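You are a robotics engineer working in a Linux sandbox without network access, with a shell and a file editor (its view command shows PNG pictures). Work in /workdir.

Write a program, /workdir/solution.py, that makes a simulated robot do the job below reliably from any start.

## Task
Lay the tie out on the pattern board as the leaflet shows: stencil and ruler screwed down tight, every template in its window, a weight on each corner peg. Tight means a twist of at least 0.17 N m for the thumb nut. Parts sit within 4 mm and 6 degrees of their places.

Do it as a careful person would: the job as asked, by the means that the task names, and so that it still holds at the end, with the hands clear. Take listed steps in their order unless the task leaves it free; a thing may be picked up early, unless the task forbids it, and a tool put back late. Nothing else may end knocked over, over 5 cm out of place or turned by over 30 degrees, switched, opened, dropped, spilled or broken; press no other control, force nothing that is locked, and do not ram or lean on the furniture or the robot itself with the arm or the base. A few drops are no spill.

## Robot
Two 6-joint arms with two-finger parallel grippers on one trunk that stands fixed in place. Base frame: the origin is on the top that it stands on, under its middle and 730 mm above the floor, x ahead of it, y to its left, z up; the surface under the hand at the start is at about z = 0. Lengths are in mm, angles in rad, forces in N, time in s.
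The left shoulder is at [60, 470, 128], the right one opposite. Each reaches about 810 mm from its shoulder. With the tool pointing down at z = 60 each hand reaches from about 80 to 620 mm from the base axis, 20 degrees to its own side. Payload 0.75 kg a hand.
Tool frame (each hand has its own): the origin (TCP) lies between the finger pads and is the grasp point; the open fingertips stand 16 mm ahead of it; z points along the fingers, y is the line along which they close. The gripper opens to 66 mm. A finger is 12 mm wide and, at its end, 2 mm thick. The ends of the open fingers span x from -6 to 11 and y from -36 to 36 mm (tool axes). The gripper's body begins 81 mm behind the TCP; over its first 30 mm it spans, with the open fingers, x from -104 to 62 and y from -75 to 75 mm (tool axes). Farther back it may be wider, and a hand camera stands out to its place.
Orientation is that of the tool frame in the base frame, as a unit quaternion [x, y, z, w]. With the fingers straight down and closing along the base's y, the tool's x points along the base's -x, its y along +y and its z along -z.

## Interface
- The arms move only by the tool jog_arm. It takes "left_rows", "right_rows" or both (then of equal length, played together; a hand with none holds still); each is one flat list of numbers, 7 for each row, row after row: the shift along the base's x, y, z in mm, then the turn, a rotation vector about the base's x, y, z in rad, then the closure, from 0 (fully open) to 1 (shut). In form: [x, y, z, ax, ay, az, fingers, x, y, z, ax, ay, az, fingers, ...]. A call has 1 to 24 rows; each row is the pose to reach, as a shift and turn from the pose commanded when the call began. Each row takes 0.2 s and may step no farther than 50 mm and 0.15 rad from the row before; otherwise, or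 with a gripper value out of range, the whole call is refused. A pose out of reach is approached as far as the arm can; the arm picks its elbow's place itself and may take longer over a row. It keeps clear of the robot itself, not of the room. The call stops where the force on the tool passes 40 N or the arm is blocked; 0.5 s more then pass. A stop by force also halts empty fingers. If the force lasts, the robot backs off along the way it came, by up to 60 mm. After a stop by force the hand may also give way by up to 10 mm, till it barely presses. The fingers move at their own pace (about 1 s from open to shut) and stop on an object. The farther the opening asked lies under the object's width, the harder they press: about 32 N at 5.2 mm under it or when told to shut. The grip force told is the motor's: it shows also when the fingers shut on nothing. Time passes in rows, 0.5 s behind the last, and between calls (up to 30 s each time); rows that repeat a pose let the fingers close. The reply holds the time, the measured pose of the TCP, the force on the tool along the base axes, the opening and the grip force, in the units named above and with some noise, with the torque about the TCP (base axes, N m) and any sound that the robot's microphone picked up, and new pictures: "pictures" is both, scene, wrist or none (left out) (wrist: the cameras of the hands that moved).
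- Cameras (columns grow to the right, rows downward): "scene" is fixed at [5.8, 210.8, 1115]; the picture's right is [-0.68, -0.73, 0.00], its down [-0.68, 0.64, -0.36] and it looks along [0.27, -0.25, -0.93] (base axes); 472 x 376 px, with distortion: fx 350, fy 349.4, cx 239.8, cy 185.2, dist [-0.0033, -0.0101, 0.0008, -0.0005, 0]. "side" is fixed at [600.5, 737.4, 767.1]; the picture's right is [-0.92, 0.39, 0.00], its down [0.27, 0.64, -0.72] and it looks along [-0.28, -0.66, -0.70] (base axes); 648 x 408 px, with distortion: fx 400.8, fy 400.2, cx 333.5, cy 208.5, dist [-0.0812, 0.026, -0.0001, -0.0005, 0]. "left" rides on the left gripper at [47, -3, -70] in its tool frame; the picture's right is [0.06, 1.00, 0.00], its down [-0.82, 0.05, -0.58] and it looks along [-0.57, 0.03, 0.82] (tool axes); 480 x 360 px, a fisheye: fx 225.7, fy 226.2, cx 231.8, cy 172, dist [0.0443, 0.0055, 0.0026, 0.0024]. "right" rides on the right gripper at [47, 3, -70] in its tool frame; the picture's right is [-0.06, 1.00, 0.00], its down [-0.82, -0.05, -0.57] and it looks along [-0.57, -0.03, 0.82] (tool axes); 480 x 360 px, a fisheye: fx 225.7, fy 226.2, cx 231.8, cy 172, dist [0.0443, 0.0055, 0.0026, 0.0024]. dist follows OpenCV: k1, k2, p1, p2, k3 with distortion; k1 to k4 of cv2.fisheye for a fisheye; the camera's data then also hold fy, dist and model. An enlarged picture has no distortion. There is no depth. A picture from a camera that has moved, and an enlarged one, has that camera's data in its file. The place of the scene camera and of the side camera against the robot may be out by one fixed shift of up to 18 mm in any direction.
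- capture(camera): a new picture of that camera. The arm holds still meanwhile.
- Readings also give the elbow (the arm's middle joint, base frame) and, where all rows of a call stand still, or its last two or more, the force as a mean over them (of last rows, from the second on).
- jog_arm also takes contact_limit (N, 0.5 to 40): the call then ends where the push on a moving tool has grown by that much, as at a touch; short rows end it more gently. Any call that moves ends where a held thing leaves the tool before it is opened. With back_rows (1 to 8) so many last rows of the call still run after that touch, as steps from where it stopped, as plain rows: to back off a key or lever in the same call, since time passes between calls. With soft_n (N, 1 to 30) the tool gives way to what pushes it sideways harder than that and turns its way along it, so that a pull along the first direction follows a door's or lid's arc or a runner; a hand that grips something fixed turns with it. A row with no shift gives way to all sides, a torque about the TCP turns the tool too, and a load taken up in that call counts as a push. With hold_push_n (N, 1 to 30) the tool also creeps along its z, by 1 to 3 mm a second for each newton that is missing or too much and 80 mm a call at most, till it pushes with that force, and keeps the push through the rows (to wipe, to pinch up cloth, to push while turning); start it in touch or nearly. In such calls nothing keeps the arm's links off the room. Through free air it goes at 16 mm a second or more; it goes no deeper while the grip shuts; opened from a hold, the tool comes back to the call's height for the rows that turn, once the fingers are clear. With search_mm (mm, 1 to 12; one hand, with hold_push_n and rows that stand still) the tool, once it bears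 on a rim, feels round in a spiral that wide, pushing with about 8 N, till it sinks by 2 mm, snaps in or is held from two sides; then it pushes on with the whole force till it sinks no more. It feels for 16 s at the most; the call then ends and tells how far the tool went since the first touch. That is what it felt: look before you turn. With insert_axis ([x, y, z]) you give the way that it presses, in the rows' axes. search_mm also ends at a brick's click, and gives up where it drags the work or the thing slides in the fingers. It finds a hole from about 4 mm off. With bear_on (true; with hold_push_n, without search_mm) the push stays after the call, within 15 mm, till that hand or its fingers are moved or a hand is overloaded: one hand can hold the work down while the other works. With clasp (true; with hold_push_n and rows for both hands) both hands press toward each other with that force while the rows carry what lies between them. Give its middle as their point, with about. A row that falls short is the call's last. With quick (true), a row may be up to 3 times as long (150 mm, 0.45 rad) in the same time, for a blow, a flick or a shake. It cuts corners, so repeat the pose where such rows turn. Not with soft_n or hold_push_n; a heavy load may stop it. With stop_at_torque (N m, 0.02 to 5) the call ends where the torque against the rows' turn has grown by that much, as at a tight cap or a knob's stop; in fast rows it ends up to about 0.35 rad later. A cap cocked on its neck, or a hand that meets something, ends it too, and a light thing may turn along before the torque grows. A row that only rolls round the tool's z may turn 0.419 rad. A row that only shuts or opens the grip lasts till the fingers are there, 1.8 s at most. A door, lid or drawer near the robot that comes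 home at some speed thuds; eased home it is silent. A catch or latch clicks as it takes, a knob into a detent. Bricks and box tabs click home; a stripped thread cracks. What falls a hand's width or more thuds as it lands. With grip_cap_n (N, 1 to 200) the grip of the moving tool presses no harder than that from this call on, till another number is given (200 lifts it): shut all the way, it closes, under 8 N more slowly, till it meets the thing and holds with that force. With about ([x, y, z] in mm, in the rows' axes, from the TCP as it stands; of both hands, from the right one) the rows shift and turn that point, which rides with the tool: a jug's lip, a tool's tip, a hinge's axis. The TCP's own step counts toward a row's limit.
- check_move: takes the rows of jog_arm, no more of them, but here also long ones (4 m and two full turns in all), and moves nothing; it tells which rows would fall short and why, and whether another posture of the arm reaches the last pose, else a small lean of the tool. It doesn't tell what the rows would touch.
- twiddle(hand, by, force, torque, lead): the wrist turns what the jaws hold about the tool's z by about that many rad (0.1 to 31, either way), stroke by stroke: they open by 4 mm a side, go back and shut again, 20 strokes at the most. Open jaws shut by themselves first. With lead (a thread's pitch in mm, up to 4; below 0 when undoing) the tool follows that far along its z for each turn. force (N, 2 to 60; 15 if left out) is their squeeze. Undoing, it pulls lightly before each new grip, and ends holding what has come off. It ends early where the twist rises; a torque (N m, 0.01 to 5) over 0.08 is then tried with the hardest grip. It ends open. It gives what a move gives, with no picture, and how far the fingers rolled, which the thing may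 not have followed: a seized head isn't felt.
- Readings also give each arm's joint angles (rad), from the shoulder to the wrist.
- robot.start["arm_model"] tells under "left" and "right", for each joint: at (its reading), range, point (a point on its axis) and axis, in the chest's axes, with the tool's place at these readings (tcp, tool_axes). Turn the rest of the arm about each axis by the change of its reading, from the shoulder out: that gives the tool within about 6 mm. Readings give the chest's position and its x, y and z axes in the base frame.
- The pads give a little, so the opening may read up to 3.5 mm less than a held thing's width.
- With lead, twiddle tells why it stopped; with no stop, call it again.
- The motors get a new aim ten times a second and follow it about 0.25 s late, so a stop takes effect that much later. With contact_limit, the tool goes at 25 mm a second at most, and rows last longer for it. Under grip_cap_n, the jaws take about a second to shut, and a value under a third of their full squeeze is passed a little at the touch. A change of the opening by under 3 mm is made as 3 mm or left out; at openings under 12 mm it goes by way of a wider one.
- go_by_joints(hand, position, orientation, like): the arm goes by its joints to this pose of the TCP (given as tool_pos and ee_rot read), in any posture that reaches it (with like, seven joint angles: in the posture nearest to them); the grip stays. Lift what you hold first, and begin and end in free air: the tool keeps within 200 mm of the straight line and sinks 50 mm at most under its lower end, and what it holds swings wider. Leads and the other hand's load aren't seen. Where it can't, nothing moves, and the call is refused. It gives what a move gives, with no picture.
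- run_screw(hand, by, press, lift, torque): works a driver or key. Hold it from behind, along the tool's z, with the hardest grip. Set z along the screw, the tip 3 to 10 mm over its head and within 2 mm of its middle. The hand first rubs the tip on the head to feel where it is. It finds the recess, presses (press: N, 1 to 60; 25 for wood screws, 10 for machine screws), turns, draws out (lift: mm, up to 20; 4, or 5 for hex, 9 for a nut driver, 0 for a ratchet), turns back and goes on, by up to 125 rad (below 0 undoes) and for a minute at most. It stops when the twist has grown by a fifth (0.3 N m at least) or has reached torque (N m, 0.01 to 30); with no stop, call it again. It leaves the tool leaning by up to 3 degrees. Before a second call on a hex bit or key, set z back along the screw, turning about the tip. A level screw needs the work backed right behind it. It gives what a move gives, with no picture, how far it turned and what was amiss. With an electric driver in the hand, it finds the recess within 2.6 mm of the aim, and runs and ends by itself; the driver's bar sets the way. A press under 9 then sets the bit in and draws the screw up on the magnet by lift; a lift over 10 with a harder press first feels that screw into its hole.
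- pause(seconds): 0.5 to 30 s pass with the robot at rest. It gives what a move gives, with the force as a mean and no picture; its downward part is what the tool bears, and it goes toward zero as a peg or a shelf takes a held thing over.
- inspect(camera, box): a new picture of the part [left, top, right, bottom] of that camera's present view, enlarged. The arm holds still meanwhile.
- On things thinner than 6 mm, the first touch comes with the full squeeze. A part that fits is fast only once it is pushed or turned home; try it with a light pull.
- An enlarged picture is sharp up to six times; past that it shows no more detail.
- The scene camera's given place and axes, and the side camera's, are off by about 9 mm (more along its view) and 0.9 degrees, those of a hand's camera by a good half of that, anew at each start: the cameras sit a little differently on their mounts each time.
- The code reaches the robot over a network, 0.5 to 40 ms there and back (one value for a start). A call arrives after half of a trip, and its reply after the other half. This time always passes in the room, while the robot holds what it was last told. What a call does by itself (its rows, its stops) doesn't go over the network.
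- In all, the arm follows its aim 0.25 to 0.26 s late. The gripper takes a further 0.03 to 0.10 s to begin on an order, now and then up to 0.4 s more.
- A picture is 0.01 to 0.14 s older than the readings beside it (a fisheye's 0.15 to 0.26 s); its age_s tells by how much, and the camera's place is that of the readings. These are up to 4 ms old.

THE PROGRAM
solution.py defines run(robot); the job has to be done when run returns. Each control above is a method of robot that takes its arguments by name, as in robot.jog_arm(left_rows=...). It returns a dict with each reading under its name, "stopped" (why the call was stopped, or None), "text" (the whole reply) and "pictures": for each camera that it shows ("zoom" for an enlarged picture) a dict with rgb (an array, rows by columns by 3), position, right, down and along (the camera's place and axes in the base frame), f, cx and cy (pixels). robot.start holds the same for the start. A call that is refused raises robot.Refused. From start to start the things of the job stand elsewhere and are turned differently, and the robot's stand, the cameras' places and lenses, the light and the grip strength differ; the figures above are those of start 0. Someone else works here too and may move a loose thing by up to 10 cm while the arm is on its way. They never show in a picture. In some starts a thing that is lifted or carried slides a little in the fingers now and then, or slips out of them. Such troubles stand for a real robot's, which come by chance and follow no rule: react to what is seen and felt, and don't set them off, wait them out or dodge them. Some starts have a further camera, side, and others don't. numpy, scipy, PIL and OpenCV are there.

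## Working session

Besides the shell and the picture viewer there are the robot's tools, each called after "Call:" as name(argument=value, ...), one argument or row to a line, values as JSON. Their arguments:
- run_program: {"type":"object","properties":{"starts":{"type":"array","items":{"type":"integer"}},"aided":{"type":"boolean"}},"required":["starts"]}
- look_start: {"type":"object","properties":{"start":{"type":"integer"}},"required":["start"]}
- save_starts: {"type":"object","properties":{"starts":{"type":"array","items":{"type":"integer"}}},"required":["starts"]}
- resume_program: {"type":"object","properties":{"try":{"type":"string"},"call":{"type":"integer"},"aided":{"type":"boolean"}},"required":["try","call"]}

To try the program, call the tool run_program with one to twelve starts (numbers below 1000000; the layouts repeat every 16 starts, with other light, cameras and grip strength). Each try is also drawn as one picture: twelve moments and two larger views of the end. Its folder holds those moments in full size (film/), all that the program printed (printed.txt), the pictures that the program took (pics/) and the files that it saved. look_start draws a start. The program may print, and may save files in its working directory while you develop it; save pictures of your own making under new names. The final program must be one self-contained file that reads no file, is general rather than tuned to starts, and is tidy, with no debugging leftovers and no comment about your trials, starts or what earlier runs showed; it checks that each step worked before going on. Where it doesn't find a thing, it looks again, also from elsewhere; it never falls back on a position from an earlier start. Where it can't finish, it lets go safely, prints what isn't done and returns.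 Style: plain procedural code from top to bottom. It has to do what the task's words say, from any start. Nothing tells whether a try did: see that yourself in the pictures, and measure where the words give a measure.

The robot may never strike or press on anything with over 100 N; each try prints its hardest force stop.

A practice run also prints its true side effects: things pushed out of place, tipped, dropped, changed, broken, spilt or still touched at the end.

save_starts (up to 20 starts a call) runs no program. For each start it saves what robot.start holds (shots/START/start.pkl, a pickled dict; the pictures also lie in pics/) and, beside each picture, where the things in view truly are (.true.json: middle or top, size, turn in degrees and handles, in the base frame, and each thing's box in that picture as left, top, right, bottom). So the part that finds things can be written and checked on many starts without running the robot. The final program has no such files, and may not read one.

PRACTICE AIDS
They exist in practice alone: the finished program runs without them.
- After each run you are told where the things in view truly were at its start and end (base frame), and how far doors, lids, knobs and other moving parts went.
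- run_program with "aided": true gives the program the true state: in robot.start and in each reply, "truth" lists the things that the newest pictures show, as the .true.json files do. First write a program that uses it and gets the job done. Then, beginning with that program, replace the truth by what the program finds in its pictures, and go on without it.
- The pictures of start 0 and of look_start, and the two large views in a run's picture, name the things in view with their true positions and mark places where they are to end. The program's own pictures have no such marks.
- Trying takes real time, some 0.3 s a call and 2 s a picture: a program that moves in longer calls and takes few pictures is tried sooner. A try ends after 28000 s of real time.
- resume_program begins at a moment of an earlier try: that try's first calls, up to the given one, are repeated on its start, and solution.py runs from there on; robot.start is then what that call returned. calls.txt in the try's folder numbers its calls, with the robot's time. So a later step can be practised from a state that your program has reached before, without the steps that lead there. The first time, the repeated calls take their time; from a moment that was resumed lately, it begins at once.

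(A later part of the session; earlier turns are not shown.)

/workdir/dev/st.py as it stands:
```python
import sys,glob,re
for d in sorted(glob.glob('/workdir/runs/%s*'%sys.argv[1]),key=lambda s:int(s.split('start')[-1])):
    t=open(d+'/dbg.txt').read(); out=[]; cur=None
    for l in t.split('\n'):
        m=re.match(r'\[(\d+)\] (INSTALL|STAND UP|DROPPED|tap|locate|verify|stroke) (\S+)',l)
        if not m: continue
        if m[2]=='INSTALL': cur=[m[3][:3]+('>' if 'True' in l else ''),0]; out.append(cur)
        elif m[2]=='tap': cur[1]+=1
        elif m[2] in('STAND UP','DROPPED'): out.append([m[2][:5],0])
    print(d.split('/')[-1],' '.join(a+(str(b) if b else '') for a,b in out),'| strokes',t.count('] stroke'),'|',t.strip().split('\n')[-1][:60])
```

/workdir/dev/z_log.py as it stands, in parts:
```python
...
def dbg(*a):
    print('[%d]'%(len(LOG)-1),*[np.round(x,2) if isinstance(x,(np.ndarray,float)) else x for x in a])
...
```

Call:
run_program(
  starts=[60,63,64,65,67,68,69,70,71,72,73,76],
)

```text
start 60: the program ran to its end; ended at 1395 s after 1003 calls; force stops 0; side effects: none; picture: runs/044_start60/film.png
truly, at the start (base frame, mm): pattern board middle [402.0, -1.0, 28.0], turned -90.0 degrees; tie stencil middle [497.0, 316.0, 21.0], turned -3.0 degrees; guide ruler middle [237.0, 0.0, 20.0], turned -90.0 degrees; knot template middle [496.0, -453.0, 18.0], turned 5.0 degrees; upper blade template middle [474.0, -254.0, 21.0], turned -105.0 degrees; middle blade template middle [314.0, -399.0, 21.0], turned -80.0 degrees; lower blade template middle [315.0, -251.0, 21.0], turned -100.0 degrees; tip template middle [409.0, -429.0, 21.0], turned 46.0 degrees; collar template middle [479.0, -327.0, 21.0], turned -110.0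 degrees; collar template middle [408.0, -321.0, 21.0], turned -127.0 degrees; pattern weight middle [236.0, 185.0, 20.0], turned -90.0 degrees; pattern weight middle [233.0, -185.0, 20.0], turned -90.0 degrees; pattern weight middle [233.0, -275.0, 20.0], turned -90.0 degrees; pattern weight middle [232.0, -365.0, 20.0], turned -90.0 degrees; thumb nut middle [162.0, 304.0, 8.0], turned 138.0 degrees; thumb nut middle [55.0, 298.0, 8.0], turned 167.0 degrees
truly, at the end (base frame, mm): pattern board middle [400.0, -1.0, 28.0], turned -90.0 degrees; tie stencil middle [401.0, -2.0, 37.0], turned -90.0 degrees; guide ruler middle [337.0, -2.0, 31.0], turned -91.0 degrees; knot template middle [424.0, 79.0, 37.0], turned -90.0 degrees; upper blade template middle [424.0, 37.0, 37.0], turned -89.0 degrees; middle blade template middle [424.0, -1.0, 37.0], turned -91.0 degrees; lower blade template middle [423.0, -40.0, 37.0], turned -90.0 degrees; tip template middle [421.0, -75.0, 37.0], turned -90.0 degrees; collar template middle [387.0, 78.0, 37.0], turned -90.0 degrees; collar template middle [460.0, 79.0, 37.0], turned -90.0 degrees; pattern weight middle [477.0, 156.0, 28.0], turned -103.0 degrees; pattern weight middle [473.0, -161.0, 28.0], turned -42.0 degrees; pattern weight middle [325.0, 158.0, 28.0], turned -162.0 degrees; pattern weight middle [325.0, -158.0, 28.0], turned -63.0 degrees; thumb nut middle [338.0, 94.0, 41.0], turned 132.0 degrees; thumb nut middle [336.0, -96.0, 41.0], turned -132.0 degrees
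The tie is laid out.

start 63: the program ran to its end; ended at 1353 s after 956 calls; force stops 0; side effects: none; picture: runs/044_start63/film.png
truly, at the start (base frame, mm): pattern board middle [400.0, 16.0, 28.0], turned -91.0 degrees; tie stencil middle [405.0, 367.0, 21.0], turned -7.0 degrees; guide ruler middle [235.0, 17.0, 20.0], turned -91.0 degrees; knot template middle [400.0, -372.0, 21.0], turned -15.0 degrees; upper blade template middle [472.0, -237.0, 21.0], turned -106.0 degrees; middle blade template middle [311.0, -339.0, 21.0], turned -114.0 degrees; lower blade template middle [331.0, -241.0, 21.0], turned 27.0 degrees; tip template middle [475.0, -383.0, 21.0], turned -66.0 degrees; collar template middle [477.0, -310.0, 21.0], turned -111.0 degrees; collar template middle [413.0, -230.0, 21.0], turned 86.0 degrees; pattern weight middle [235.0, 202.0, 20.0], turned -91.0 degrees; pattern weight middle [231.0, -168.0, 20.0], turned -91.0 degrees; pattern weight middle [231.0, -258.0, 20.0], turned -91.0 degrees; pattern weight middle [230.0, -348.0, 20.0], turned -91.0 degrees; thumb nut middle [154.0, 220.0, 8.0], turned -74.0 degrees; thumb nut middle [202.0, 355.0, 17.0], turned 157.0 degrees
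truly, at the end (base frame, mm): pattern board middle [398.0, 17.0, 28.0], turned -90.0 degrees; tie stencil middle [399.0, 17.0, 37.0], turned -90.0 degrees; guide ruler middle [334.0, 18.0, 31.0], turned -90.0 degrees; knot template middle [421.0, 99.0, 37.0], turned -90.0 degrees; upper blade template middle [423.0, 56.0, 37.0], turned -90.0 degrees; middle blade template middle [422.0, 17.0, 37.0], turned -90.0 degrees; lower blade template middle [422.0, -21.0, 37.0], turned -90.0 degrees; tip template middle [420.0, -56.0, 37.0], turned -90.0 degrees; collar template middle [384.0, 97.0, 37.0], turned -90.0 degrees; collar template middle [458.0, 97.0, 37.0], turned -90.0 degrees; pattern weight middle [473.0, 174.0, 28.0], turned -140.0 degrees; pattern weight middle [472.0, -141.0, 28.0], turned -78.0 degrees; pattern weight middle [323.0, 175.0, 28.0], turned -155.0 degrees; pattern weight middle [323.0, -140.0, 28.0], turned -87.0 degrees; thumb nut middle [335.0, 112.0, 41.0], turned -141.0 degrees; thumb nut middle [335.0, -78.0, 41.0], turned 161.0 degrees
The tie is laid out.

start 64: the program ran to its end; ended at 1375 s after 971 calls; force stops 0; side effects: none; picture: runs/044_start64/film.png
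truly, at the start (base frame, mm): pattern board middle [395.0, -10.0, 28.0], turned -90.0 degrees; tie stencil middle [427.0, 365.0, 21.0], turned -124.0 degrees; guide ruler middle [230.0, -10.0, 20.0], turned -90.0 degrees; knot template middle [510.0, -437.0, 21.0], turned -137.0 degrees; upper blade template middle [452.0, -275.0, 21.0], turned -176.0 degrees; middle blade template middle [303.0, -459.0, 19.0], turned 18.0 degrees; lower blade template middle [310.0, -260.0, 21.0], turned -100.0 degrees; tip template middle [409.0, -424.0, 21.0], turned -114.0 degrees; collar template middle [475.0, -335.0, 21.0], turned -110.0 degrees; collar template middle [391.0, -265.0, 21.0], turned -75.0 degrees; pattern weight middle [228.0, 175.0, 20.0], turned -90.0 degrees; pattern weight middle [228.0, -195.0, 20.0], turned -90.0 degrees; pattern weight middle [228.0, -285.0, 20.0], turned -90.0 degrees; pattern weight middle [228.0, -375.0, 20.0], turned -90.0 degrees; thumb nut middle [106.0, 351.0, 8.0], turned -86.0 degrees; thumb nut middle [212.0, 418.0, 17.0], turned -103.0 degrees
truly, at the end (base frame, mm): pattern board middle [392.0, -10.0, 28.0], turned -90.0 degrees; tie stencil middle [392.0, -10.0, 37.0], turned -90.0 degrees; guide ruler middle [330.0, -9.0, 31.0], turned -90.0 degrees; knot template middle [414.0, 71.0, 37.0], turned -90.0 degrees; upper blade template middle [417.0, 28.0, 37.0], turned -90.0 degrees; middle blade template middle [416.0, -10.0, 37.0], turned -91.0 degrees; lower blade template middle [416.0, -48.0, 37.0], turned -90.0 degrees; tip template middle [413.0, -84.0, 37.0], turned -90.0 degrees; collar template middle [377.0, 70.0, 37.0], turned -90.0 degrees; collar template middle [451.0, 70.0, 37.0], turned -91.0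 degrees; pattern weight middle [468.0, 147.0, 28.0], turned -123.0 degrees; pattern weight middle [468.0, -168.0, 28.0], turned -36.0 degrees; pattern weight middle [318.0, 147.0, 28.0], turned -109.0 degrees; pattern weight middle [318.0, -169.0, 28.0], turned -48.0 degrees; thumb nut middle [330.0, 85.0, 41.0], turned -68.0 degrees; thumb nut middle [329.0, -105.0, 41.0], turned 71.0 degrees
The tie is laid out.

start 65: the program ran to its end; ended at 1555 s after 1073 calls; force stops 0; side effects: none; picture: runs/044_start65/film.png
truly, at the start (base frame, mm): pattern board middle [395.0, -10.0, 28.0], turned -90.0 degrees; tie stencil middle [409.0, 354.0, 21.0], turned -15.0 degrees; guide ruler middle [230.0, -10.0, 20.0], turned -90.0 degrees; knot template middle [396.0, -434.0, 21.0], turned -3.0 degrees; upper blade template middle [520.0, -265.0, 20.0], turned 155.0 degrees; middle blade template middle [314.0, -434.0, 21.0], turned 2.0 degrees; lower blade template middle [310.0, -260.0, 21.0], turned -100.0 degrees; tip template middle [470.0, -434.0, 21.0], turned 161.0 degrees; collar template middle [501.0, -349.0, 21.0], turned 5.0 degrees; collar template middle [394.0, -300.0, 21.0], turned -126.0 degrees; pattern weight middle [228.0, 175.0, 20.0], turned -90.0 degrees; pattern weight middle [228.0, -195.0, 20.0], turned -90.0 degrees; pattern weight middle [228.0, -285.0, 20.0], turned -90.0 degrees; pattern weight middle [228.0, -375.0, 20.0], turned -90.0 degrees; thumb nut middle [103.0, 110.0, 8.0], turned 139.0 degrees; thumb nut middle [237.0, 376.0, 17.0], turned -104.0 degrees
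truly, at the end (base frame, mm): pattern board middle [390.0, -12.0, 28.0], turned -91.0 degrees; tie stencil middle [390.0, -11.0, 37.0], turned -91.0 degrees; guide ruler middle [327.0, -11.0, 31.0], turned -91.0 degrees; knot template middle [413.0, 71.0, 37.0], turned -91.0 degrees; upper blade template middle [414.0, 28.0, 37.0], turned -91.0 degrees; middle blade template middle [413.0, -10.0, 37.0], turned -91.0 degrees; lower blade template middle [413.0, -48.0, 37.0], turned -91.0 degrees; tip template middle [410.0, -84.0, 37.0], turned -91.0 degrees; collar template middle [376.0, 70.0, 37.0], turned -91.0 degrees; collar template middle [450.0, 68.0, 37.0], turned -91.0 degrees; pattern weight middle [467.0, 145.0, 28.0], turned -130.0 degrees; pattern weight middle [461.0, -171.0, 28.0], turned -54.0 degrees; pattern weight middle [317.0, 146.0, 28.0], turned -134.0 degrees; pattern weight middle [312.0, -170.0, 28.0], turned -51.0 degrees; thumb nut middle [328.0, 84.0, 41.0], turned 87.0 degrees; thumb nut middle [325.0, -106.0, 41.0], turned -119.0 degrees
The tie is laid out.

start 67: the program ran to its end; ended at 1498 s after 1076 calls; force stops 0; side effects: none; picture: runs/044_start67/film.png
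truly, at the start (base frame, mm): pattern board middle [394.0, -26.0, 28.0], turned -90.0 degrees; tie stencil middle [330.0, 355.0, 21.0], turned -19.0 degrees; guide ruler middle [229.0, -25.0, 20.0], turned -90.0 degrees; knot template middle [307.0, -359.0, 21.0], turned 2.0 degrees; upper blade template middle [469.0, -330.0, 21.0], turned -165.0 degrees; middle blade template middle [369.0, -450.0, 21.0], turned 17.0 degrees; lower blade template middle [307.0, -275.0, 21.0], turned -100.0 degrees; tip template middle [487.0, -428.0, 21.0], turned 170.0 degrees; collar template middle [387.0, -353.0, 21.0], turned -28.0 degrees; collar template middle [387.0, -281.0, 21.0], turned -75.0 degrees; pattern weight middle [228.0, 160.0, 20.0], turned -90.0 degrees; pattern weight middle [225.0, -210.0, 20.0], turned -90.0 degrees; pattern weight middle [225.0, -300.0, 20.0], turned -90.0 degrees; pattern weight middle [224.0, -390.0, 20.0], turned -90.0 degrees; thumb nut middle [80.0, 249.0, 8.0], turned 140.0 degrees; thumb nut middle [125.0, 155.0, 8.0], turned -111.0 degrees
truly, at the end (base frame, mm): pattern board middle [390.0, -29.0, 28.0], turned -90.0 degrees; tie stencil middle [390.0, -28.0, 37.0], turned -90.0 degrees; guide ruler middle [326.0, -29.0, 31.0], turned -90.0 degrees; knot template middle [412.0, 53.0, 37.0], turned -90.0 degrees; upper blade template middle [413.0, 10.0, 37.0], turned -90.0 degrees; middle blade template middle [413.0, -28.0, 37.0], turned -90.0 degrees; lower blade template middle [413.0, -66.0, 37.0], turned -90.0 degrees; tip template middle [411.0, -102.0, 37.0], turned -90.0 degrees; collar template middle [375.0, 52.0, 37.0], turned -90.0 degrees; collar template middle [448.0, 53.0, 37.0], turned -90.0 degrees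; pattern weight middle [465.0, 129.0, 28.0], turned -109.0 degrees; pattern weight middle [464.0, -188.0, 28.0], turned -54.0 degrees; pattern weight middle [316.0, 129.0, 28.0], turned -141.0 degrees; pattern weight middle [314.0, -187.0, 28.0], turned -47.0 degrees; thumb nut middle [327.0, 66.0, 41.0], turned 163.0 degrees; thumb nut middle [327.0, -124.0, 41.0], turned 23.0 degrees
The tie is laid out.

start 68: the program ran to its end; ended at 1372 s after 972 calls; force stops 0; side effects: none; picture: runs/044_start68/film.png
truly, at the start (base frame, mm): pattern board middle [395.0, -10.0, 28.0], turned -90.0 degrees; tie stencil middle [385.0, 374.0, 21.0], turned 90.0 degrees; guide ruler middle [230.0, -10.0, 20.0], turned -90.0 degrees; knot template middle [405.0, -357.0, 21.0], turned 32.0 degrees; upper blade template middle [504.0, -268.0, 21.0], turned -78.0 degrees; middle blade template middle [310.0, -408.0, 21.0], turned -80.0 degrees; lower blade template middle [310.0, -260.0, 21.0], turned -100.0 degrees; tip template middle [407.0, -444.0, 21.0], turned -105.0 degrees; collar template middle [524.0, -335.0, 19.0], turned 21.0 degrees; collar template middle [391.0, -265.0, 21.0], turned -75.0 degrees; pattern weight middle [228.0, 175.0, 20.0], turned -90.0 degrees; pattern weight middle [228.0, -195.0, 20.0], turned -90.0 degrees; pattern weight middle [228.0, -285.0, 20.0], turned -90.0 degrees; pattern weight middle [228.0, -375.0, 20.0], turned -90.0 degrees; thumb nut middle [81.0, 293.0, 8.0], turned 171.0 degrees; thumb nut middle [261.0, 390.0, 17.0], turned 60.0 degrees
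truly, at the end (base frame, mm): pattern board middle [391.0, -13.0, 28.0], turned -90.0 degrees; tie stencil middle [391.0, -12.0, 37.0], turned -90.0 degrees; guide ruler middle [328.0, -13.0, 31.0], turned -90.0 degrees; knot template middle [414.0, 69.0, 37.0], turned -90.0 degrees; upper blade template middle [414.0, 28.0, 37.0], turned -91.0 degrees; middle blade template middle [414.0, -11.0, 37.0], turned -91.0 degrees; lower blade template middle [414.0, -49.0, 37.0], turned -90.0 degrees; tip template middle [412.0, -85.0, 37.0], turned -90.0 degrees; collar template middle [377.0, 68.0, 37.0], turned -90.0 degrees; collar template middle [450.0, 69.0, 37.0], turned -90.0 degrees; pattern weight middle [467.0, 144.0, 28.0], turned -105.0 degrees; pattern weight middle [465.0, -172.0, 28.0], turned -41.0 degrees; pattern weight middle [318.0, 146.0, 28.0], turned -117.0 degrees; pattern weight middle [315.0, -170.0, 28.0], turned -40.0 degrees; thumb nut middle [328.0, -107.0, 41.0], turned 172.0 degrees; thumb nut middle [329.0, 83.0, 41.0], turned 20.0 degrees
The tie is laid out.

start 69: the program ran to its end; ended at 1319 s after 963 calls; force stops 0; side effects: none; picture: runs/044_start69/film.png
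truly, at the start (base frame, mm): pattern board middle [390.0, -1.0, 28.0], turned -90.0 degrees; tie stencil middle [407.0, 400.0, 21.0], turned 19.0 degrees; guide ruler middle [225.0, -3.0, 20.0], turned -90.0 degrees; knot template middle [389.0, -328.0, 21.0], turned -70.0 degrees; upper blade template middle [303.0, -352.0, 21.0], turned -70.0 degrees; middle blade template middle [340.0, -441.0, 21.0], turned -171.0 degrees; lower blade template middle [308.0, -252.0, 21.0], turned -100.0 degrees; tip template middle [450.0, -411.0, 21.0], turned -148.0 degrees; collar template middle [473.0, -326.0, 21.0], turned -110.0 degrees; collar template middle [398.0, -264.0, 21.0], turned 163.0 degrees; pattern weight middle [222.0, 182.0, 20.0], turned -90.0 degrees; pattern weight middle [225.0, -188.0, 20.0], turned -90.0 degrees; pattern weight middle [226.0, -278.0, 20.0], turned -90.0 degrees; pattern weight middle [227.0, -368.0, 20.0], turned -90.0 degrees; thumb nut middle [209.0, 401.0, 17.0], turned -91.0 degrees; thumb nut middle [76.0, 256.0, 8.0], turned -12.0 degrees
truly, at the end (base frame, mm): pattern board middle [387.0, -1.0, 28.0], turned -89.0 degrees; tie stencil middle [387.0, -1.0, 37.0], turned -90.0 degrees; guide ruler middle [324.0, -1.0, 31.0], turned -89.0 degrees; knot template middle [409.0, 81.0, 37.0], turned -90.0 degrees; upper blade template middle [410.0, 39.0, 37.0], turned -90.0 degrees; middle blade template middle [411.0, 2.0, 37.0], turned -90.0 degrees; lower blade template middle [411.0, -39.0, 37.0], turned -90.0 degrees; tip template middle [409.0, -74.0, 37.0], turned -90.0 degrees; collar template middle [372.0, 80.0, 37.0], turned -90.0 degrees; collar template middle [446.0, 79.0, 37.0], turned -90.0 degrees;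 pattern weight middle [461.0, 157.0, 28.0], turned -104.0 degrees; pattern weight middle [463.0, -159.0, 28.0], turned -39.0 degrees; pattern weight middle [311.0, 156.0, 28.0], turned -154.0 degrees; pattern weight middle [313.0, -161.0, 28.0], turned -48.0 degrees; thumb nut middle [325.0, -97.0, 41.0], turned -128.0 degrees; thumb nut middle [323.0, 93.0, 41.0], turned -6.0 degrees
The tie is laid out.

start 70: the program ran to its end; ended at 1499 s after 1058 calls; force stops 0; side effects: none; picture: runs/044_start70/film.png
truly, at the start (base frame, mm): pattern board middle [395.0, -10.0, 28.0], turned -90.0 degrees; tie stencil middle [343.0, 310.0, 21.0], turned -177.0 degrees; guide ruler middle [230.0, -10.0, 20.0], turned -90.0 degrees; knot template middle [328.0, -376.0, 21.0], turned -136.0 degrees; upper blade template middle [466.0, -243.0, 21.0], turned 68.0 degrees; middle blade template middle [329.0, -462.0, 17.0], turned -69.0 degrees; lower blade template middle [310.0, -260.0, 21.0], turned -100.0 degrees; tip template middle [462.0, -420.0, 21.0], turned -43.0 degrees; collar template middle [475.0, -335.0, 21.0], turned -110.0 degrees; collar template middle [391.0, -265.0, 21.0], turned -75.0 degrees; pattern weight middle [228.0, 175.0, 20.0], turned -90.0 degrees; pattern weight middle [228.0, -195.0, 20.0], turned -90.0 degrees; pattern weight middle [228.0, -285.0, 20.0], turned -90.0 degrees; pattern weight middle [228.0, -375.0, 20.0], turned -90.0 degrees; thumb nut middle [58.0, 298.0, 8.0], turned 59.0 degrees; thumb nut middle [83.0, 167.0, 8.0], turned 137.0 degrees
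truly, at the end (base frame, mm): pattern board middle [391.0, -12.0, 28.0], turned -90.0 degrees; tie stencil middle [391.0, -11.0, 37.0], turned -90.0 degrees; guide ruler middle [329.0, -10.0, 31.0], turned -90.0 degrees; knot template middle [414.0, 69.0, 37.0], turned -90.0 degrees; upper blade template middle [415.0, 27.0, 37.0], turned -90.0 degrees; middle blade template middle [415.0, -9.0, 37.0], turned -90.0 degrees; lower blade template middle [414.0, -49.0, 37.0], turned -90.0 degrees; tip template middle [412.0, -84.0, 37.0], turned -90.0 degrees; collar template middle [377.0, 69.0, 37.0], turned -90.0 degrees; collar template middle [450.0, 69.0, 37.0], turned -91.0 degrees; pattern weight middle [467.0, 146.0, 28.0], turned -137.0 degrees; pattern weight middle [464.0, -171.0, 28.0], turned -39.0 degrees; pattern weight middle [317.0, 147.0, 28.0], turned -117.0 degrees; pattern weight middle [316.0, -170.0, 28.0], turned -70.0 degrees; thumb nut middle [327.0, -106.0, 41.0], turned 111.0 degrees; thumb nut middle [329.0, 84.0, 41.0], turned 145.0 degrees
The tie is laid out.

start 71: the program ran to its end; ended at 1423 s after 1067 calls; force stops 0; side effects: none; picture: runs/044_start71/film.png
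truly, at the start (base frame, mm): pattern board middle [395.0, 40.0, 28.0], turned -90.0 degrees; tie stencil middle [385.0, 412.0, 21.0], turned 14.0 degrees; guide ruler middle [230.0, 40.0, 20.0], turned -90.0 degrees; knot template middle [391.0, -286.0, 21.0], turned -70.0 degrees; upper blade template middle [469.0, -212.0, 21.0], turned -105.0 degrees; middle blade template middle [327.0, -411.0, 18.0], turned 121.0 degrees; lower blade template middle [311.0, -233.0, 21.0], turned -153.0 degrees; tip template middle [442.0, -369.0, 21.0], turned -85.0 degrees; collar template middle [489.0, -276.0, 21.0], turned 95.0 degrees; collar template middle [391.0, -215.0, 21.0], turned -75.0 degrees; pattern weight middle [228.0, 225.0, 20.0], turned -90.0 degrees; pattern weight middle [228.0, -145.0, 20.0], turned -90.0 degrees; pattern weight middle [228.0, -235.0, 20.0], turned -90.0 degrees; pattern weight middle [228.0, -325.0, 20.0], turned -90.0 degrees; thumb nut middle [120.0, 219.0, 8.0], turned 52.0 degrees; thumb nut middle [170.0, 353.0, 12.0], turned 85.0 degrees
truly, at the end (base frame, mm): pattern board middle [392.0, 40.0, 28.0], turned -90.0 degrees; tie stencil middle [391.0, 41.0, 37.0], turned -90.0 degrees; guide ruler middle [329.0, 39.0, 31.0], turned -90.0 degrees; knot template middle [413.0, 123.0, 37.0], turned -90.0 degrees; upper blade template middle [414.0, 81.0, 37.0], turned -90.0 degrees; middle blade template middle [415.0, 45.0, 37.0], turned -90.0 degrees; lower blade template middle [415.0, 3.0, 37.0], turned -90.0 degrees; tip template middle [413.0, -33.0, 37.0], turned -90.0 degrees; collar template middle [376.0, 120.0, 37.0], turned -89.0 degrees; collar template middle [450.0, 121.0, 37.0], turned -90.0 degrees; pattern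 weight middle [466.0, 197.0, 28.0], turned -124.0 degrees; pattern weight middle [467.0, -117.0, 28.0], turned -54.0 degrees; pattern weight middle [316.0, 198.0, 28.0], turned -115.0 degrees; pattern weight middle [318.0, -119.0, 28.0], turned -54.0 degrees; thumb nut middle [328.0, 135.0, 41.0], turned 63.0 degrees; thumb nut middle [329.0, -55.0, 41.0], turned 136.0 degrees
The tie is laid out.

start 72: the program ran to its end; ended at 1301 s after 985 calls; force stops 0; side effects: none; picture: runs/044_start72/film.png
truly, at the start (base frame, mm): pattern board middle [403.0, -11.0, 28.0], turned -90.0 degrees; tie stencil middle [455.0, 364.0, 21.0], turned -27.0 degrees; guide ruler middle [238.0, -11.0, 20.0], turned -90.0 degrees; knot template middle [398.0, -338.0, 21.0], turned -70.0 degrees; upper blade template middle [476.0, -263.0, 21.0], turned -105.0 degrees; middle blade template middle [343.0, -418.0, 21.0], turned 110.0 degrees; lower blade template middle [317.0, -261.0, 21.0], turned -100.0 degrees; tip template middle [503.0, -464.0, 18.0], turned -113.0 degrees; collar template middle [482.0, -336.0, 21.0], turned -110.0 degrees; collar template middle [398.0, -250.0, 21.0], turned -52.0 degrees; pattern weight middle [236.0, 174.0, 20.0], turned -90.0 degrees; pattern weight middle [235.0, -196.0, 20.0], turned -90.0 degrees; pattern weight middle [235.0, -286.0, 20.0], turned -90.0 degrees; pattern weight middle [235.0, -376.0, 20.0], turned -90.0 degrees; thumb nut middle [228.0, 419.0, 17.0], turned -22.0 degrees; thumb nut middle [140.0, 124.0, 8.0], turned 47.0 degrees
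truly, at the end (base frame, mm): pattern board middle [401.0, -12.0, 28.0], turned -90.0 degrees; tie stencil middle [401.0, -11.0, 37.0], turned -90.0 degrees; guide ruler middle [337.0, -12.0, 31.0], turned -90.0 degrees; knot template middle [423.0, 70.0, 37.0], turned -91.0 degrees; upper blade template middle [424.0, 27.0, 37.0], turned -90.0 degrees; middle blade template middle [424.0, -11.0, 37.0], turned -90.0 degrees; lower blade template middle [424.0, -49.0, 37.0], turned -90.0 degrees; tip template middle [422.0, -84.0, 37.0], turned -90.0 degrees; collar template middle [387.0, 70.0, 37.0], turned -90.0 degrees; collar template middle [461.0, 68.0, 37.0], turned -90.0 degrees; pattern weight middle [476.0, 145.0, 28.0], turned -135.0 degrees; pattern weight middle [476.0, -169.0, 28.0], turned -48.0 degrees; pattern weight middle [326.0, 147.0, 28.0], turned -153.0 degrees; pattern weight middle [325.0, -168.0, 28.0], turned -48.0 degrees; thumb nut middle [337.0, -106.0, 41.0], turned -19.0 degrees; thumb nut middle [338.0, 84.0, 41.0], turned 46.0 degrees
The tie is laid out.

start 73: the program ran to its end; ended at 1262 s after 933 calls; force stops 0; side effects: none; picture: runs/044_start73/film.png
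truly, at the start (base frame, mm): pattern board middle [398.0, 12.0, 28.0], turned -90.0 degrees; tie stencil middle [382.0, 405.0, 21.0], turned 54.0 degrees; guide ruler middle [233.0, 11.0, 20.0], turned -90.0 degrees; knot template middle [372.0, -317.0, 21.0], turned 5.0 degrees; upper blade template middle [474.0, -240.0, 21.0], turned -105.0 degrees; middle blade template middle [371.0, -416.0, 21.0], turned 144.0 degrees; lower blade template middle [315.0, -239.0, 21.0], turned -100.0 degrees; tip template middle [504.0, -406.0, 21.0], turned 27.0 degrees; collar template middle [480.0, -313.0, 21.0], turned -110.0 degrees; collar template middle [407.0, -231.0, 21.0], turned -25.0 degrees; pattern weight middle [230.0, 196.0, 20.0], turned -90.0 degrees; pattern weight middle [233.0, -174.0, 20.0], turned -90.0 degrees; pattern weight middle [233.0, -264.0, 20.0], turned -90.0 degrees; pattern weight middle [234.0, -354.0, 20.0], turned -90.0 degrees; thumb nut middle [147.0, 328.0, 8.0], turned 40.0 degrees; thumb nut middle [187.0, 413.0, 17.0], turned -58.0 degrees
truly, at the end (base frame, mm): pattern board middle [396.0, 11.0, 28.0], turned -90.0 degrees; tie stencil middle [396.0, 10.0, 37.0], turned -90.0 degrees; guide ruler middle [333.0, 10.0, 31.0], turned -90.0 degrees; knot template middle [419.0, 91.0, 37.0], turned -90.0 degrees; upper blade template middle [420.0, 50.0, 37.0], turned -90.0 degrees; middle blade template middle [420.0, 14.0, 37.0], turned -91.0 degrees; lower blade template middle [420.0, -27.0, 37.0], turned -91.0 degrees; tip template middle [418.0, -63.0, 37.0], turned -90.0 degrees; collar template middle [382.0, 90.0, 37.0], turned -90.0 degrees; collar template middle [456.0, 90.0, 37.0], turned -90.0 degrees; pattern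 weight middle [471.0, 168.0, 28.0], turned -102.0 degrees; pattern weight middle [472.0, -147.0, 28.0], turned -64.0 degrees; pattern weight middle [321.0, 169.0, 28.0], turned -134.0 degrees; pattern weight middle [321.0, -148.0, 28.0], turned -65.0 degrees; thumb nut middle [333.0, 106.0, 41.0], turned 42.0 degrees; thumb nut middle [333.0, -84.0, 41.0], turned -76.0 degrees
The tie is laid out.

start 76: the program ran to its end; ended at 1316 s after 935 calls; force stops 0; side effects: none; picture: runs/044_start76/film.png
truly, at the start (base frame, mm): pattern board middle [402.0, -1.0, 28.0], turned -90.0 degrees; tie stencil middle [497.0, 316.0, 21.0], turned -3.0 degrees; guide ruler middle [237.0, 0.0, 20.0], turned -90.0 degrees; knot template middle [496.0, -453.0, 18.0], turned 5.0 degrees; upper blade template middle [474.0, -254.0, 21.0], turned -105.0 degrees; middle blade template middle [314.0, -399.0, 21.0], turned -80.0 degrees; lower blade template middle [315.0, -251.0, 21.0], turned -100.0 degrees; tip template middle [409.0, -429.0, 21.0], turned 46.0 degrees; collar template middle [479.0, -327.0, 21.0], turned -110.0 degrees; collar template middle [408.0, -321.0, 21.0], turned -127.0 degrees; pattern weight middle [236.0, 185.0, 20.0], turned -90.0 degrees; pattern weight middle [233.0, -185.0, 20.0], turned -90.0 degrees; pattern weight middle [233.0, -275.0, 20.0], turned -90.0 degrees; pattern weight middle [232.0, -365.0, 20.0], turned -90.0 degrees; thumb nut middle [162.0, 304.0, 8.0], turned 138.0 degrees; thumb nut middle [55.0, 298.0, 8.0], turned 167.0 degrees
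truly, at the end (base frame, mm): pattern board middle [408.0, -8.0, 28.0], turned -91.0 degrees; tie stencil middle [408.0, -8.0, 37.0], turned -92.0 degrees; guide ruler middle [345.0, -7.0, 31.0], turned -92.0 degrees; knot template middle [432.0, 73.0, 37.0], turned -92.0 degrees; upper blade template middle [433.0, 31.0, 37.0], turned -92.0 degrees; middle blade template middle [432.0, -7.0, 37.0], turned -91.0 degrees; lower blade template middle [431.0, -46.0, 37.0], turned -92.0 degrees; tip template middle [428.0, -81.0, 37.0], turned -92.0 degrees; collar template middle [395.0, 72.0, 37.0], turned -92.0 degrees; collar template middle [470.0, 71.0, 37.0], turned -92.0 degrees; pattern weight middle [487.0, 147.0, 28.0], turned -131.0 degrees; pattern weight middle [479.0, -169.0, 28.0], turned -80.0 degrees; pattern weight middle [338.0, 152.0, 28.0], turned -136.0 degrees; pattern weight middle [328.0, -165.0, 28.0], turned -66.0 degrees; thumb nut middle [348.0, 88.0, 41.0], turned 132.0 degrees; thumb nut middle [343.0, -102.0, 41.0], turned 97.0 degrees
The tie is laid out.
```

```bash
cd /workdir; python3 dev/st.py 044; ls runs/044_start71 | grep -v cp_; grep -l "could not be confirmed" runs/044*/dbg.txt; grep "verify\|shoved" runs/044_start71/dbg.txt | cut -c1-130
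python3 - <<'EOF'
import glob,re,numpy as np
from collections import defaultdict
D=defaultdict(list)
for d in sorted(glob.glob('/workdir/runs/04[14]_*')):
    last={}
    for l in open(d+'/dbg.txt'):
        m=re.match(r'\[(\d+)\] verify (\w+) (\w+) (\S+) (\S+) (\d+) (\S+) \[([^\]]*)\]',l)
        if m and float(m[5])>0.52: last[m[2]]=np.array(m[8].split(),float)
    for k,v in last.items(): D[k].append((np.hypot(*v[:2]),d[-11:],v[:2]))
for k,v in D.items():
    v.sort(key=lambda e:-e[0]); print(k,'mean',np.mean([e[2] for e in v],0).round(2),'sd',np.std([e[2] for e in v],0).round(2),[(round(e[0],1),e[1]) for e in v[:3]])
EOF
```

```text
044_start60 ste2 rul1 nut1 nut> nut1 blu1 red> red1 ora1 pur1 yel1 tea> tea1 pin2 wei1 wei1 wei> wei1 wei1 | strokes 33 | The tie is laid out.
044_start63 ste1 rul1 nut1 nut> nut1 blu> blu blu blu1 red> red1 ora1 pur1 yel1 tea> tea1 pin> pin2 wei1 wei1 wei> wei1 wei1 | strokes 20 | The tie is laid out.
044_start64 ste1 rul1 nut1 nut> nut2 blu1 blu1 red> red red red1 ora1 pur1 yel1 tea> tea1 pin2 wei1 wei1 wei> wei1 wei1 | strokes 20 | The tie is laid out.
044_start65 ste1 rul1 nut1 nut> nut> nut> nut2 blu> blu1 red> red2 ora2 pur1 yel1 tea> tea1 pin pin> pin1 wei1 wei1 wei> wei1 wei1 | strokes 28 | The tie is laid out.
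044_start67 ste1 rul2 nut nut nut1 nut9 nut nut nut nut> nut1 blu1 red> red1 ora1 pur1 yel1 tea> tea1 pin1 wei1 wei1 wei> wei1 wei1 | strokes 20 | The tie is laid out.
044_start68 ste1 rul1 nut1 nut> nut1 blu1 red> red> red> red2 ora1 pur1 yel1 tea> tea1 pin> pin2 wei1 wei1 wei> wei1 wei1 | strokes 27 | The tie is laid out.
044_start69 ste1 rul2 nut1 nut> nut3 blu1 red> red3 ora1 pur1 yel1 tea> tea1 pin1 wei1 wei DROPP wei1 wei> wei1 wei1 | strokes 21 | The tie is laid out.
044_start70 ste ste ste ste1 rul2 nut1 nut> nut1 blu> blu1 red> red red1 ora1 pur1 yel3 tea> tea2 pin1 wei1 wei1 wei> wei1 wei1 | strokes 23 | The tie is laid out.
044_start71 ste1 rul1 nut1 STAND nut> nut1 blu> blu2 red> red5 ora1 pur1 yel1 tea> tea2 pin> pin5 wei1 wei1 wei> wei1 wei1 | strokes 23 | The tie is laid out.
044_start72 ste DROPP ste1 rul1 nut1 nut> nut> nut1 blu1 red> red1 ora1 pur1 yel3 tea> tea8 pin1 wei1 wei1 wei> wei1 wei1 | strokes 20 | The tie is laid out.
044_start73 ste DROPP ste1 rul1 nut1 nut> nut4 blu1 red> red3 ora1 pur1 yel1 tea> tea3 pin> pin1 wei1 wei1 wei> wei1 wei1 | strokes 20 | The tie is laid out.
044_start76 ste1 rul1 nut1 nut> nut DROPP STAND nut1 blu1 red> red1 ora1 pur1 yel1 tea> tea3 pin1 wei1 wei1 wei> wei1 wei1 | strokes 23 | The tie is laid out.
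calls.txt
dbg.txt
film
film.png
log.pkl
pics
printed.txt
solution.py
views.pkl
[167] verify stencil True 0.47 0.87 255 0.47 [-0.95  0.48  0.29] [-0.06 -0.03 -0.17] 
[196] verify ruler True 0.83 0.93 343 0.83 [ 0.46 -0.05  0.08] [ 0.05  0.01 -0.  ] 
[302] verify nut True 0.49 0.91 73 0.49 [ 0.5  -0.21  0.6 ] [-0.15 -0.14  0.01] 
[456] verify nut True 0.48 0.9 72 0.48 [-0.52  0.2   0.52] [ 0.02  0.04 -0.11] 
[518] shoved [-0.33  1.42  1.33]
[524] verify blue True 0.37 1.0 166 0.37 [ 0.54  2.17 -0.05] [ 0.66 -0.61  0.54] 
[617] verify red True 0.35 1.0 109 0.35 [0.09 1.35 0.26] [-0.23 -0.53 -0.22] 
[619] verify blue True 0.3 1.0 125 0.3 [0.11 1.26 0.39] [-0.28 -0.4  -0.5 ] 
[642] shoved [-0.31 -0.28  1.17]
[648] verify orange True 0.37 0.96 146 0.37 [ 0.81 -0.28 -0.85] [ 0.39 -0.18 -0.02] 
[673] shoved [-1.11 -0.67  0.2 ]
[679] verify purple True 0.36 0.67 109 0.36 [-1.25 -0.06  0.48] [0.02 0.17 0.01] 
[681] verify orange True 0.4 0.99 100 0.4 [-0.64  0.11  0.97] [-0.03 -0.09  0.  ] 
[719] verify yellow True 0.36 0.91 167 0.36 [-0.33  1.94  0.74] [ 0.26 -0.08 -0.19] 
[722] verify blue True 0.38 0.96 72 0.38 [-0.44  1.82  0.2 ] [ 0.06 -0.29 -0.26] 
[724] verify purple True 0.38 0.93 71 0.38 [-0.83 -0.38 -0.02] [ 0.06 -0.11  0.24] 
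[782] verify teal True 0.37 1.0 133 0.37 [0.04 0.53 0.16] [ 0.69 -0.51  0.19] 
[784] verify red True 0.44 0.94 120 0.44 [-0.39  1.3   0.25] [0.42 0.13 0.02] 
[881] verify pink True 0.35 1.0 104 0.35 [-0.18 -0.91  0.87] [-0.22  0.08  0.07] 
[883] verify red True 0.29 0.99 123 0.29 [-0.49  0.65  1.1 ] [-0.34 -0.37 -0.03] 
[910] verify weight True 0.45 0.8 71 0.45 [ 1.18 -1.79  0.22] [-0.    0.11 -0.17] 
[939] verify weight True 0.64 0.86 77 0.64 [-0.86  0.31  1.08] [-0.    0.12 -0.21] 
[990] verify weight True 0.57 0.81 73 0.57 [0.63 0.2  0.91] [-0.01 -0.13  0.21] 
[1020] verify weight True 0.54 0.85 73 0.54 [ 0.41 -0.26  0.32] [-0.68 -0.15  0.47] 
[1026] verify blue True 0.24 0.68 78 0.24 [0.56 1.37 0.22] [-0.34 -0.52 -0.65] 
[1028] verify red True 0.33 1.0 125 0.33 [-0.13  0.91  0.49] [-0.52 -0.63 -0.09] 
[1030] verify yellow True 0.32 0.92 120 0.32 [0.47 1.59 0.45] [-0.34 -0.01 -0.47] 
[1032] verify teal True 0.32 1.0 93 0.32 [0.21 0.24 0.42] [ 0.27 -0.85 -0.07] 
[1034] verify pink False 0.3 1.0 142 0.4 [-0.47 -0.21  2.08] [-4.28 -0.12 -0.12] 
[1038] verify pink True 0.25 0.86 101 0.25 [-0.43 -0.34  1.24] [-0.   -0.38  0.64] 
[1042] verify weight True 0.45 0.75 72 0.45 [ 0.74 -1.35  0.86] [-0.1  -0.28 -0.11] 
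[1046] verify weight True 0.5 0.83 83 0.5 [0.54 0.02 0.56] [ 0.19 -0.01 -0.18] 
[1052] verify orange True 0.38 0.87 135 0.38 [-0.04  0.37 -0.09] [-0.12  0.09 -0.03] 
[1054] verify purple True 0.36 1.0 152 0.36 [-1.04  0.13  0.54] [ 0.37 -0.41 -0.22] 
[1058] verify weight True 0.64 0.89 86 0.64 [-0.82  0.53  1.04] [0.06 0.18 0.13] 
[1062] verify weight True 0.55 0.87 86 0.55 [ 0.41 -0.    0.16] [-0.55 -0.25  0.31] 
stencil mean [-0.17  0.26] sd [0.44 0.72] [(np.float64(2.5), '044_start68'), (np.float64(2.1), '041_start61'), (np.float64(1.1), '044_start71')]
ruler mean [ 0.08 -0.22] sd [0.49 0.59] [(np.float64(2.1), '041_start55'), (np.float64(1.7), '044_start73'), (np.float64(1.0), '044_start64')]
nut mean [-0.34 -0.09] sd [0.57 0.38] [(np.float64(1.4), '041_start56'), (np.float64(1.2), '041_start61'), (np.float64(1.2), '041_start52')]
blue mean [0.75 0.29] sd [0.36 0.97] [(np.float64(2.4), '041_start54'), (np.float64(1.9), '041_start53'), (np.float64(1.9), '041_start62')]
red mean [0.33 0.18] sd [0.48 0.66] [(np.float64(1.6), '044_start70'), (np.float64(1.3), '041_start54'), (np.float64(1.3), '044_start63')]
orange mean [ 0.21 -0.13] sd [0.51 0.32] [(np.float64(1.5), '041_start56'), (np.float64(1.4), '044_start63'), (np.float64(1.0), '044_start60')]
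purple mean [-0.17 -0.19] sd [0.39 0.43] [(np.float64(1.4), '044_start63'), (np.float64(1.0), '044_start71'), (np.float64(0.9), '041_start54')]
yellow mean [ 0.21 -0.14] sd [0.45 1.05] [(np.float64(2.1), '044_start63'), (np.float64(2.0), '044_start60'), (np.float64(1.7), '044_start71')]
teal mean [0.63 0.24] sd [0.8  0.56] [(np.float64(2.3), '041_start56'), (np.float64(1.8), '044_start72'), (np.float64(1.7), '044_start76')]
pink mean [0.27 0.17] sd [0.55 0.57] [(np.float64(1.8), '044_start72'), (np.float64(1.5), '044_start63'), (np.float64(1.3), '044_start60')]
weight mean [-0.14  0.66] sd [0.63 0.79] [(np.float64(3.0), '044_start60'), (np.float64(2.1), '044_start63'), (np.float64(2.0), '044_start72')]
```

View /workdir/runs/044_start71/film.png

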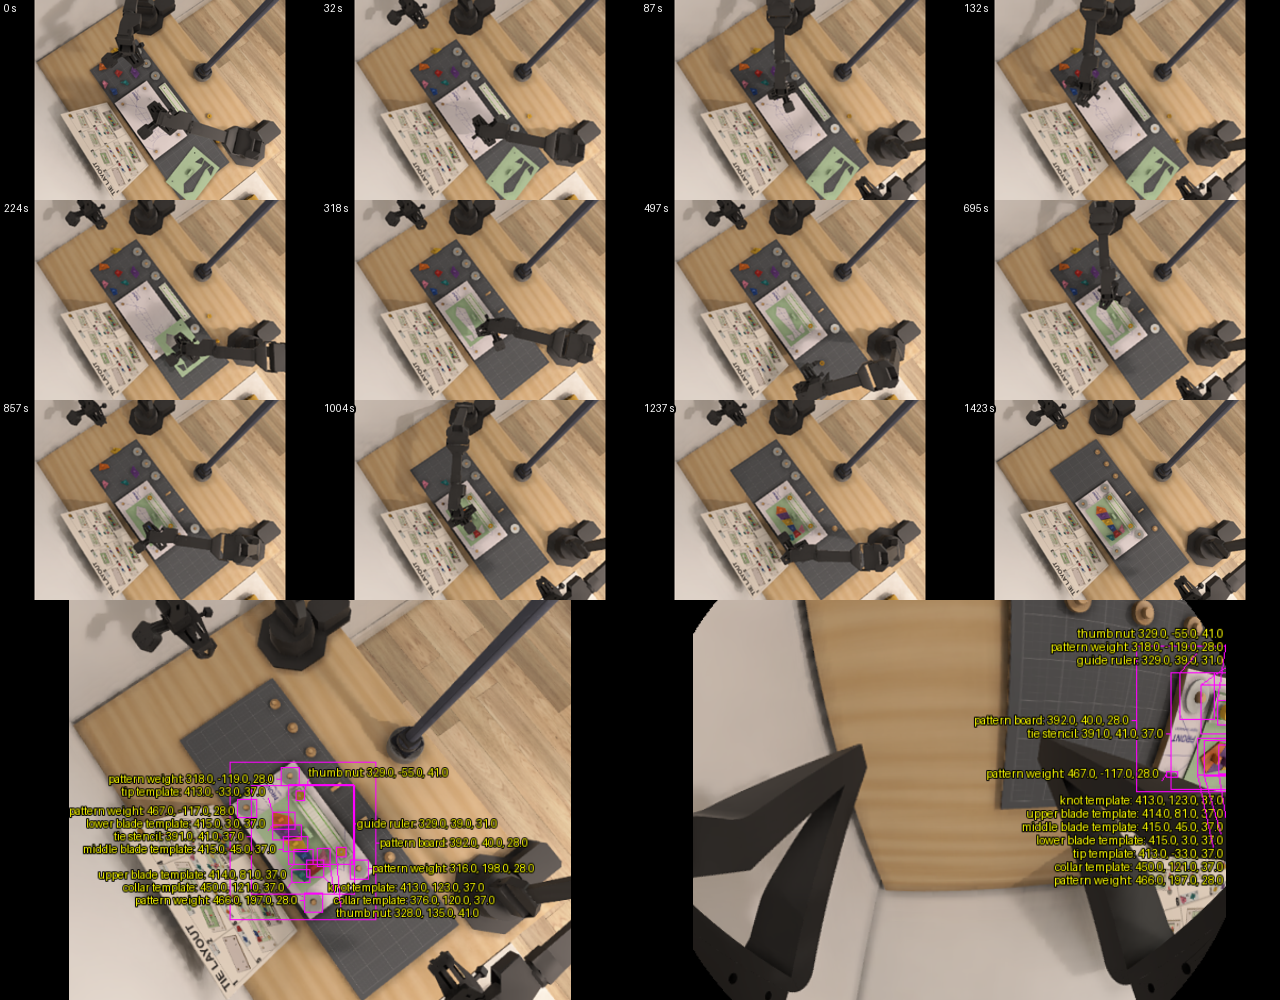

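```bash
cd /workdir; awk '/checkpoint p2/,/checkpoint p4/' runs/044_start67/dbg.txt | grep -v "press\|sighted\|  nut\|  shut\|stroke" | cut -c1-135 | head -90
```

```text
checkpoint p2 196
[196] INSTALL nut left 0.0 False 24.7 0.0
[202] locate nut 0.91 73 0.38 [125.08 157.04   0.9 ] [-1.4  -1.7   0.14] 0.29
[204] at grip [0.83 0.92 0.15 0.15]
[205] closed 0.0 [0.33 0.6  0.18 0.31]
[207] INSTALL nut left 0.01 False 24.7 0.0
[212] locate nut 0.0 1 0.0 [112.05 150.51   0.  ] [-13.03  -6.53  -0.9 ] 0.0
[228] spot nut [ 28.47 152.55  14.  ] 0.79 63 0.37 0.37 [ 25.86 152.92   0.76]
[228] INSTALL nut left 0.0 False 24.7 0.0
[232] locate nut 0.95 76 0.41 [ 78.1  250.21   0.98] [-1.53 -1.74  0.2 ] 0.35
[234] at grip [1.26 0.03 0.09 0.26]
[235] closed 23.8 [0.3  0.08 0.32 0.03]
[239] hold 0.75 57 0.43 [0.03 0.22 0.75] [-0.08 -0.5   0.06]
[242] hold 0.78 59 0.42 [0.18 0.26 0.46] [-0.15 -0.25  0.02]
[245] tap 0 2 [ 0.4  -0.48 15.81] [-0.03  0.19 -0.03]
[248] down 6 [0.51 0.09 7.27]
  [304] STOPPED stopped in row 3 (left hand): the torque grew by the amount asked; the commanded pose is now the measured one
  [310] STOPPED stopped in row 9 (left hand): the torque grew by the amount asked; the commanded pose is now the measured one
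  [315] STOPPED stopped in row 11 (left hand): the torque grew by the amount asked; the commanded pose is now the measured one
[320] verify nut True 0.49 0.89 71 0.49 [0.37 0.14 0.7 ] [ 0.08 -0.08  0.08] 
checkpoint p3 320
[320] INSTALL nut right 2.08 False 24.7 21.77
[328] locate nut 0.92 74 0.39 [ 21.71 152.44   1.83] [-4.15 -0.47  1.06] 0.54
[334] at grip [1.24 1.05 0.04 0.83]
[335] closed 23.5 [0.76 0.36 0.2  0.25]
[341] hold 0.88 90 0.52 [-1.53  0.38  0.06] [ 0.02 -0.37 -0.01]
[344] hold 0.87 89 0.53 [-1.51  0.36  0.09] [-0.04 -0.32  0.02]
[347] tap 0 2 [ 0.24 -0.24 14.96] [-0.02  0.04  0.41]
[351] hold 0.92 95 0.56 [-1.56  0.36  0.16] [-0.01 -0.41 -0.01]
[358] tap 1 6 [ 0.39  0.58 15.14] [0.19 0.01 0.39]
[362] hold 0.88 89 0.56 [-1.62  0.34  0.28] [-0.04 -0.6   0.01]
[367] tap 2 4 [-0.2   0.6  15.47] [ 0.    0.66 -0.02]
[371] hold 0.89 90 0.56 [-1.58  0.35  0.2 ] [-0.03 -0.53  0.  ]
[381] tap 3 9 [ 0.95  1.25 16.96] [-0.02  0.19 -0.01]
[386] hold 0.92 95 0.55 [-1.58  0.35  0.18] [ 0.03 -0.3  -0.03]
[391] tap 4 4 [ 1.26  0.53 14.1 ] [ 0.18  0.26 -0.2 ]
[394] hold 0.93 95 0.56 [-1.58  0.36  0.14] [-0.05 -0.27  0.01]
[400] tap 5 5 [-0.33  1.22 14.55] [-0.12  0.57  0.87]
[404] hold 0.92 94 0.55 [-1.54  0.36  0.06] [-0.01 -0.06  0.  ]
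[409] tap 6 4 [ 1.    1.46 13.93] [ 0.07  0.23 -0.15]
[413] hold 0.93 95 0.55 [-1.56  0.36  0.08] [-0.01  0.01 -0.  ]
[423] tap 7 9 [ 1.99  0.72 15.77] [ 0.23  0.57 -0.08]
[427] hold 0.93 96 0.56 [-1.58  0.35  0.11] [-0.01 -0.03 -0.01]
[430] tap 8 2 [-0.15  0.35 15.95] [-0.05  0.46  0.27]
[440] hold 0.96 99 0.6 [-1.55  0.34  0.1 ] [0.02 0.04 0.01]
[442] set down [ 0.18 -0.2  -0.08]
[445] INSTALL nut right 1.96 False 24.7 11.46
[453] locate nut 0.9 72 0.38 [ 22.12 150.     1.58] [ 0.02 -1.14 -0.  ] 0.45
[455] at grip [3.4  8.16 0.06 0.41]
[455] closed 42.4 [3.4  8.16 0.06 0.41]
[457] INSTALL nut right 2.56 False 24.7 21.77
[465] locate nut 0.94 75 0.4 [ 21.96 149.29   1.49] [-0.16 -0.72 -0.09] 0.44
[467] at grip [6.18 8.64 0.34 0.16]
[467] closed 42.4 [6.18 8.64 0.34 0.16]
[469] INSTALL nut right 2.66 False 24.7 11.46
[477] locate nut 0.91 73 0.4 [ 22.36 149.79   1.49] [0.41 0.5  0.01] 0.42
[481] at grip [ 3.54 13.78  0.15  0.22]
[481] closed 42.4 [ 3.54 13.78  0.15  0.22]
[483] INSTALL nut left 0.24 True 24.7 0.0
[492] locate nut 0.88 70 0.36 [ 24.6  149.83   1.15] [ 2.23  0.04 -0.34] 0.4
[494] at grip [1.11 0.46 0.29 0.07]
[495] closed 23.5 [0.47 1.16 0.3  0.09]
[502] hold 0.95 74 0.38 [-0.12  0.24 -0.36] [-0.21  0.09 -0.  ]
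[504] set down [ 1.52 -1.82  1.61]
[507] INSTALL nut right 0.01 False 24.7 0.0
[516] locate nut 0.85 68 0.37 [140.53  -1.34   1.16] [-1.15  0.61 -0.43] 0.36
[521] at grip [0.67 0.96 0.13 0.23]
[522] closed 23.5 [1.13 1.98 0.   0.38]
[526] hold 0.86 65 0.45 [0.32 0.33 0.45] [-0.36 -0.31  0.06]
[529] hold 0.84 64 0.43 [0.36 0.32 0.42] [-0.19 -0.07  0.05]
[531] tap 0 1 [ 0.09  0.13 14.09] [ 0.16  0.03 -0.1 ]
[535] down 6 [-0.44 -0.41  6.63]
  [591] STOPPED stopped in row 3 (right hand): the torque grew by the amount asked; the commanded pose is now the measured one
  [596] STOPPED stopped in row 10 (right hand): the torque grew by the amount asked; the commanded pose is now the measured one
  [603] STOPPED stopped in row 3 (right hand): the torque grew by the amount asked; the commanded pose is now the measured one
[608] verify nut True 0.48 0.91 73 0.48 [0.8  0.44 0.63] [ 0.03  0.16 -0.03] 
checkpoint p4 608
```

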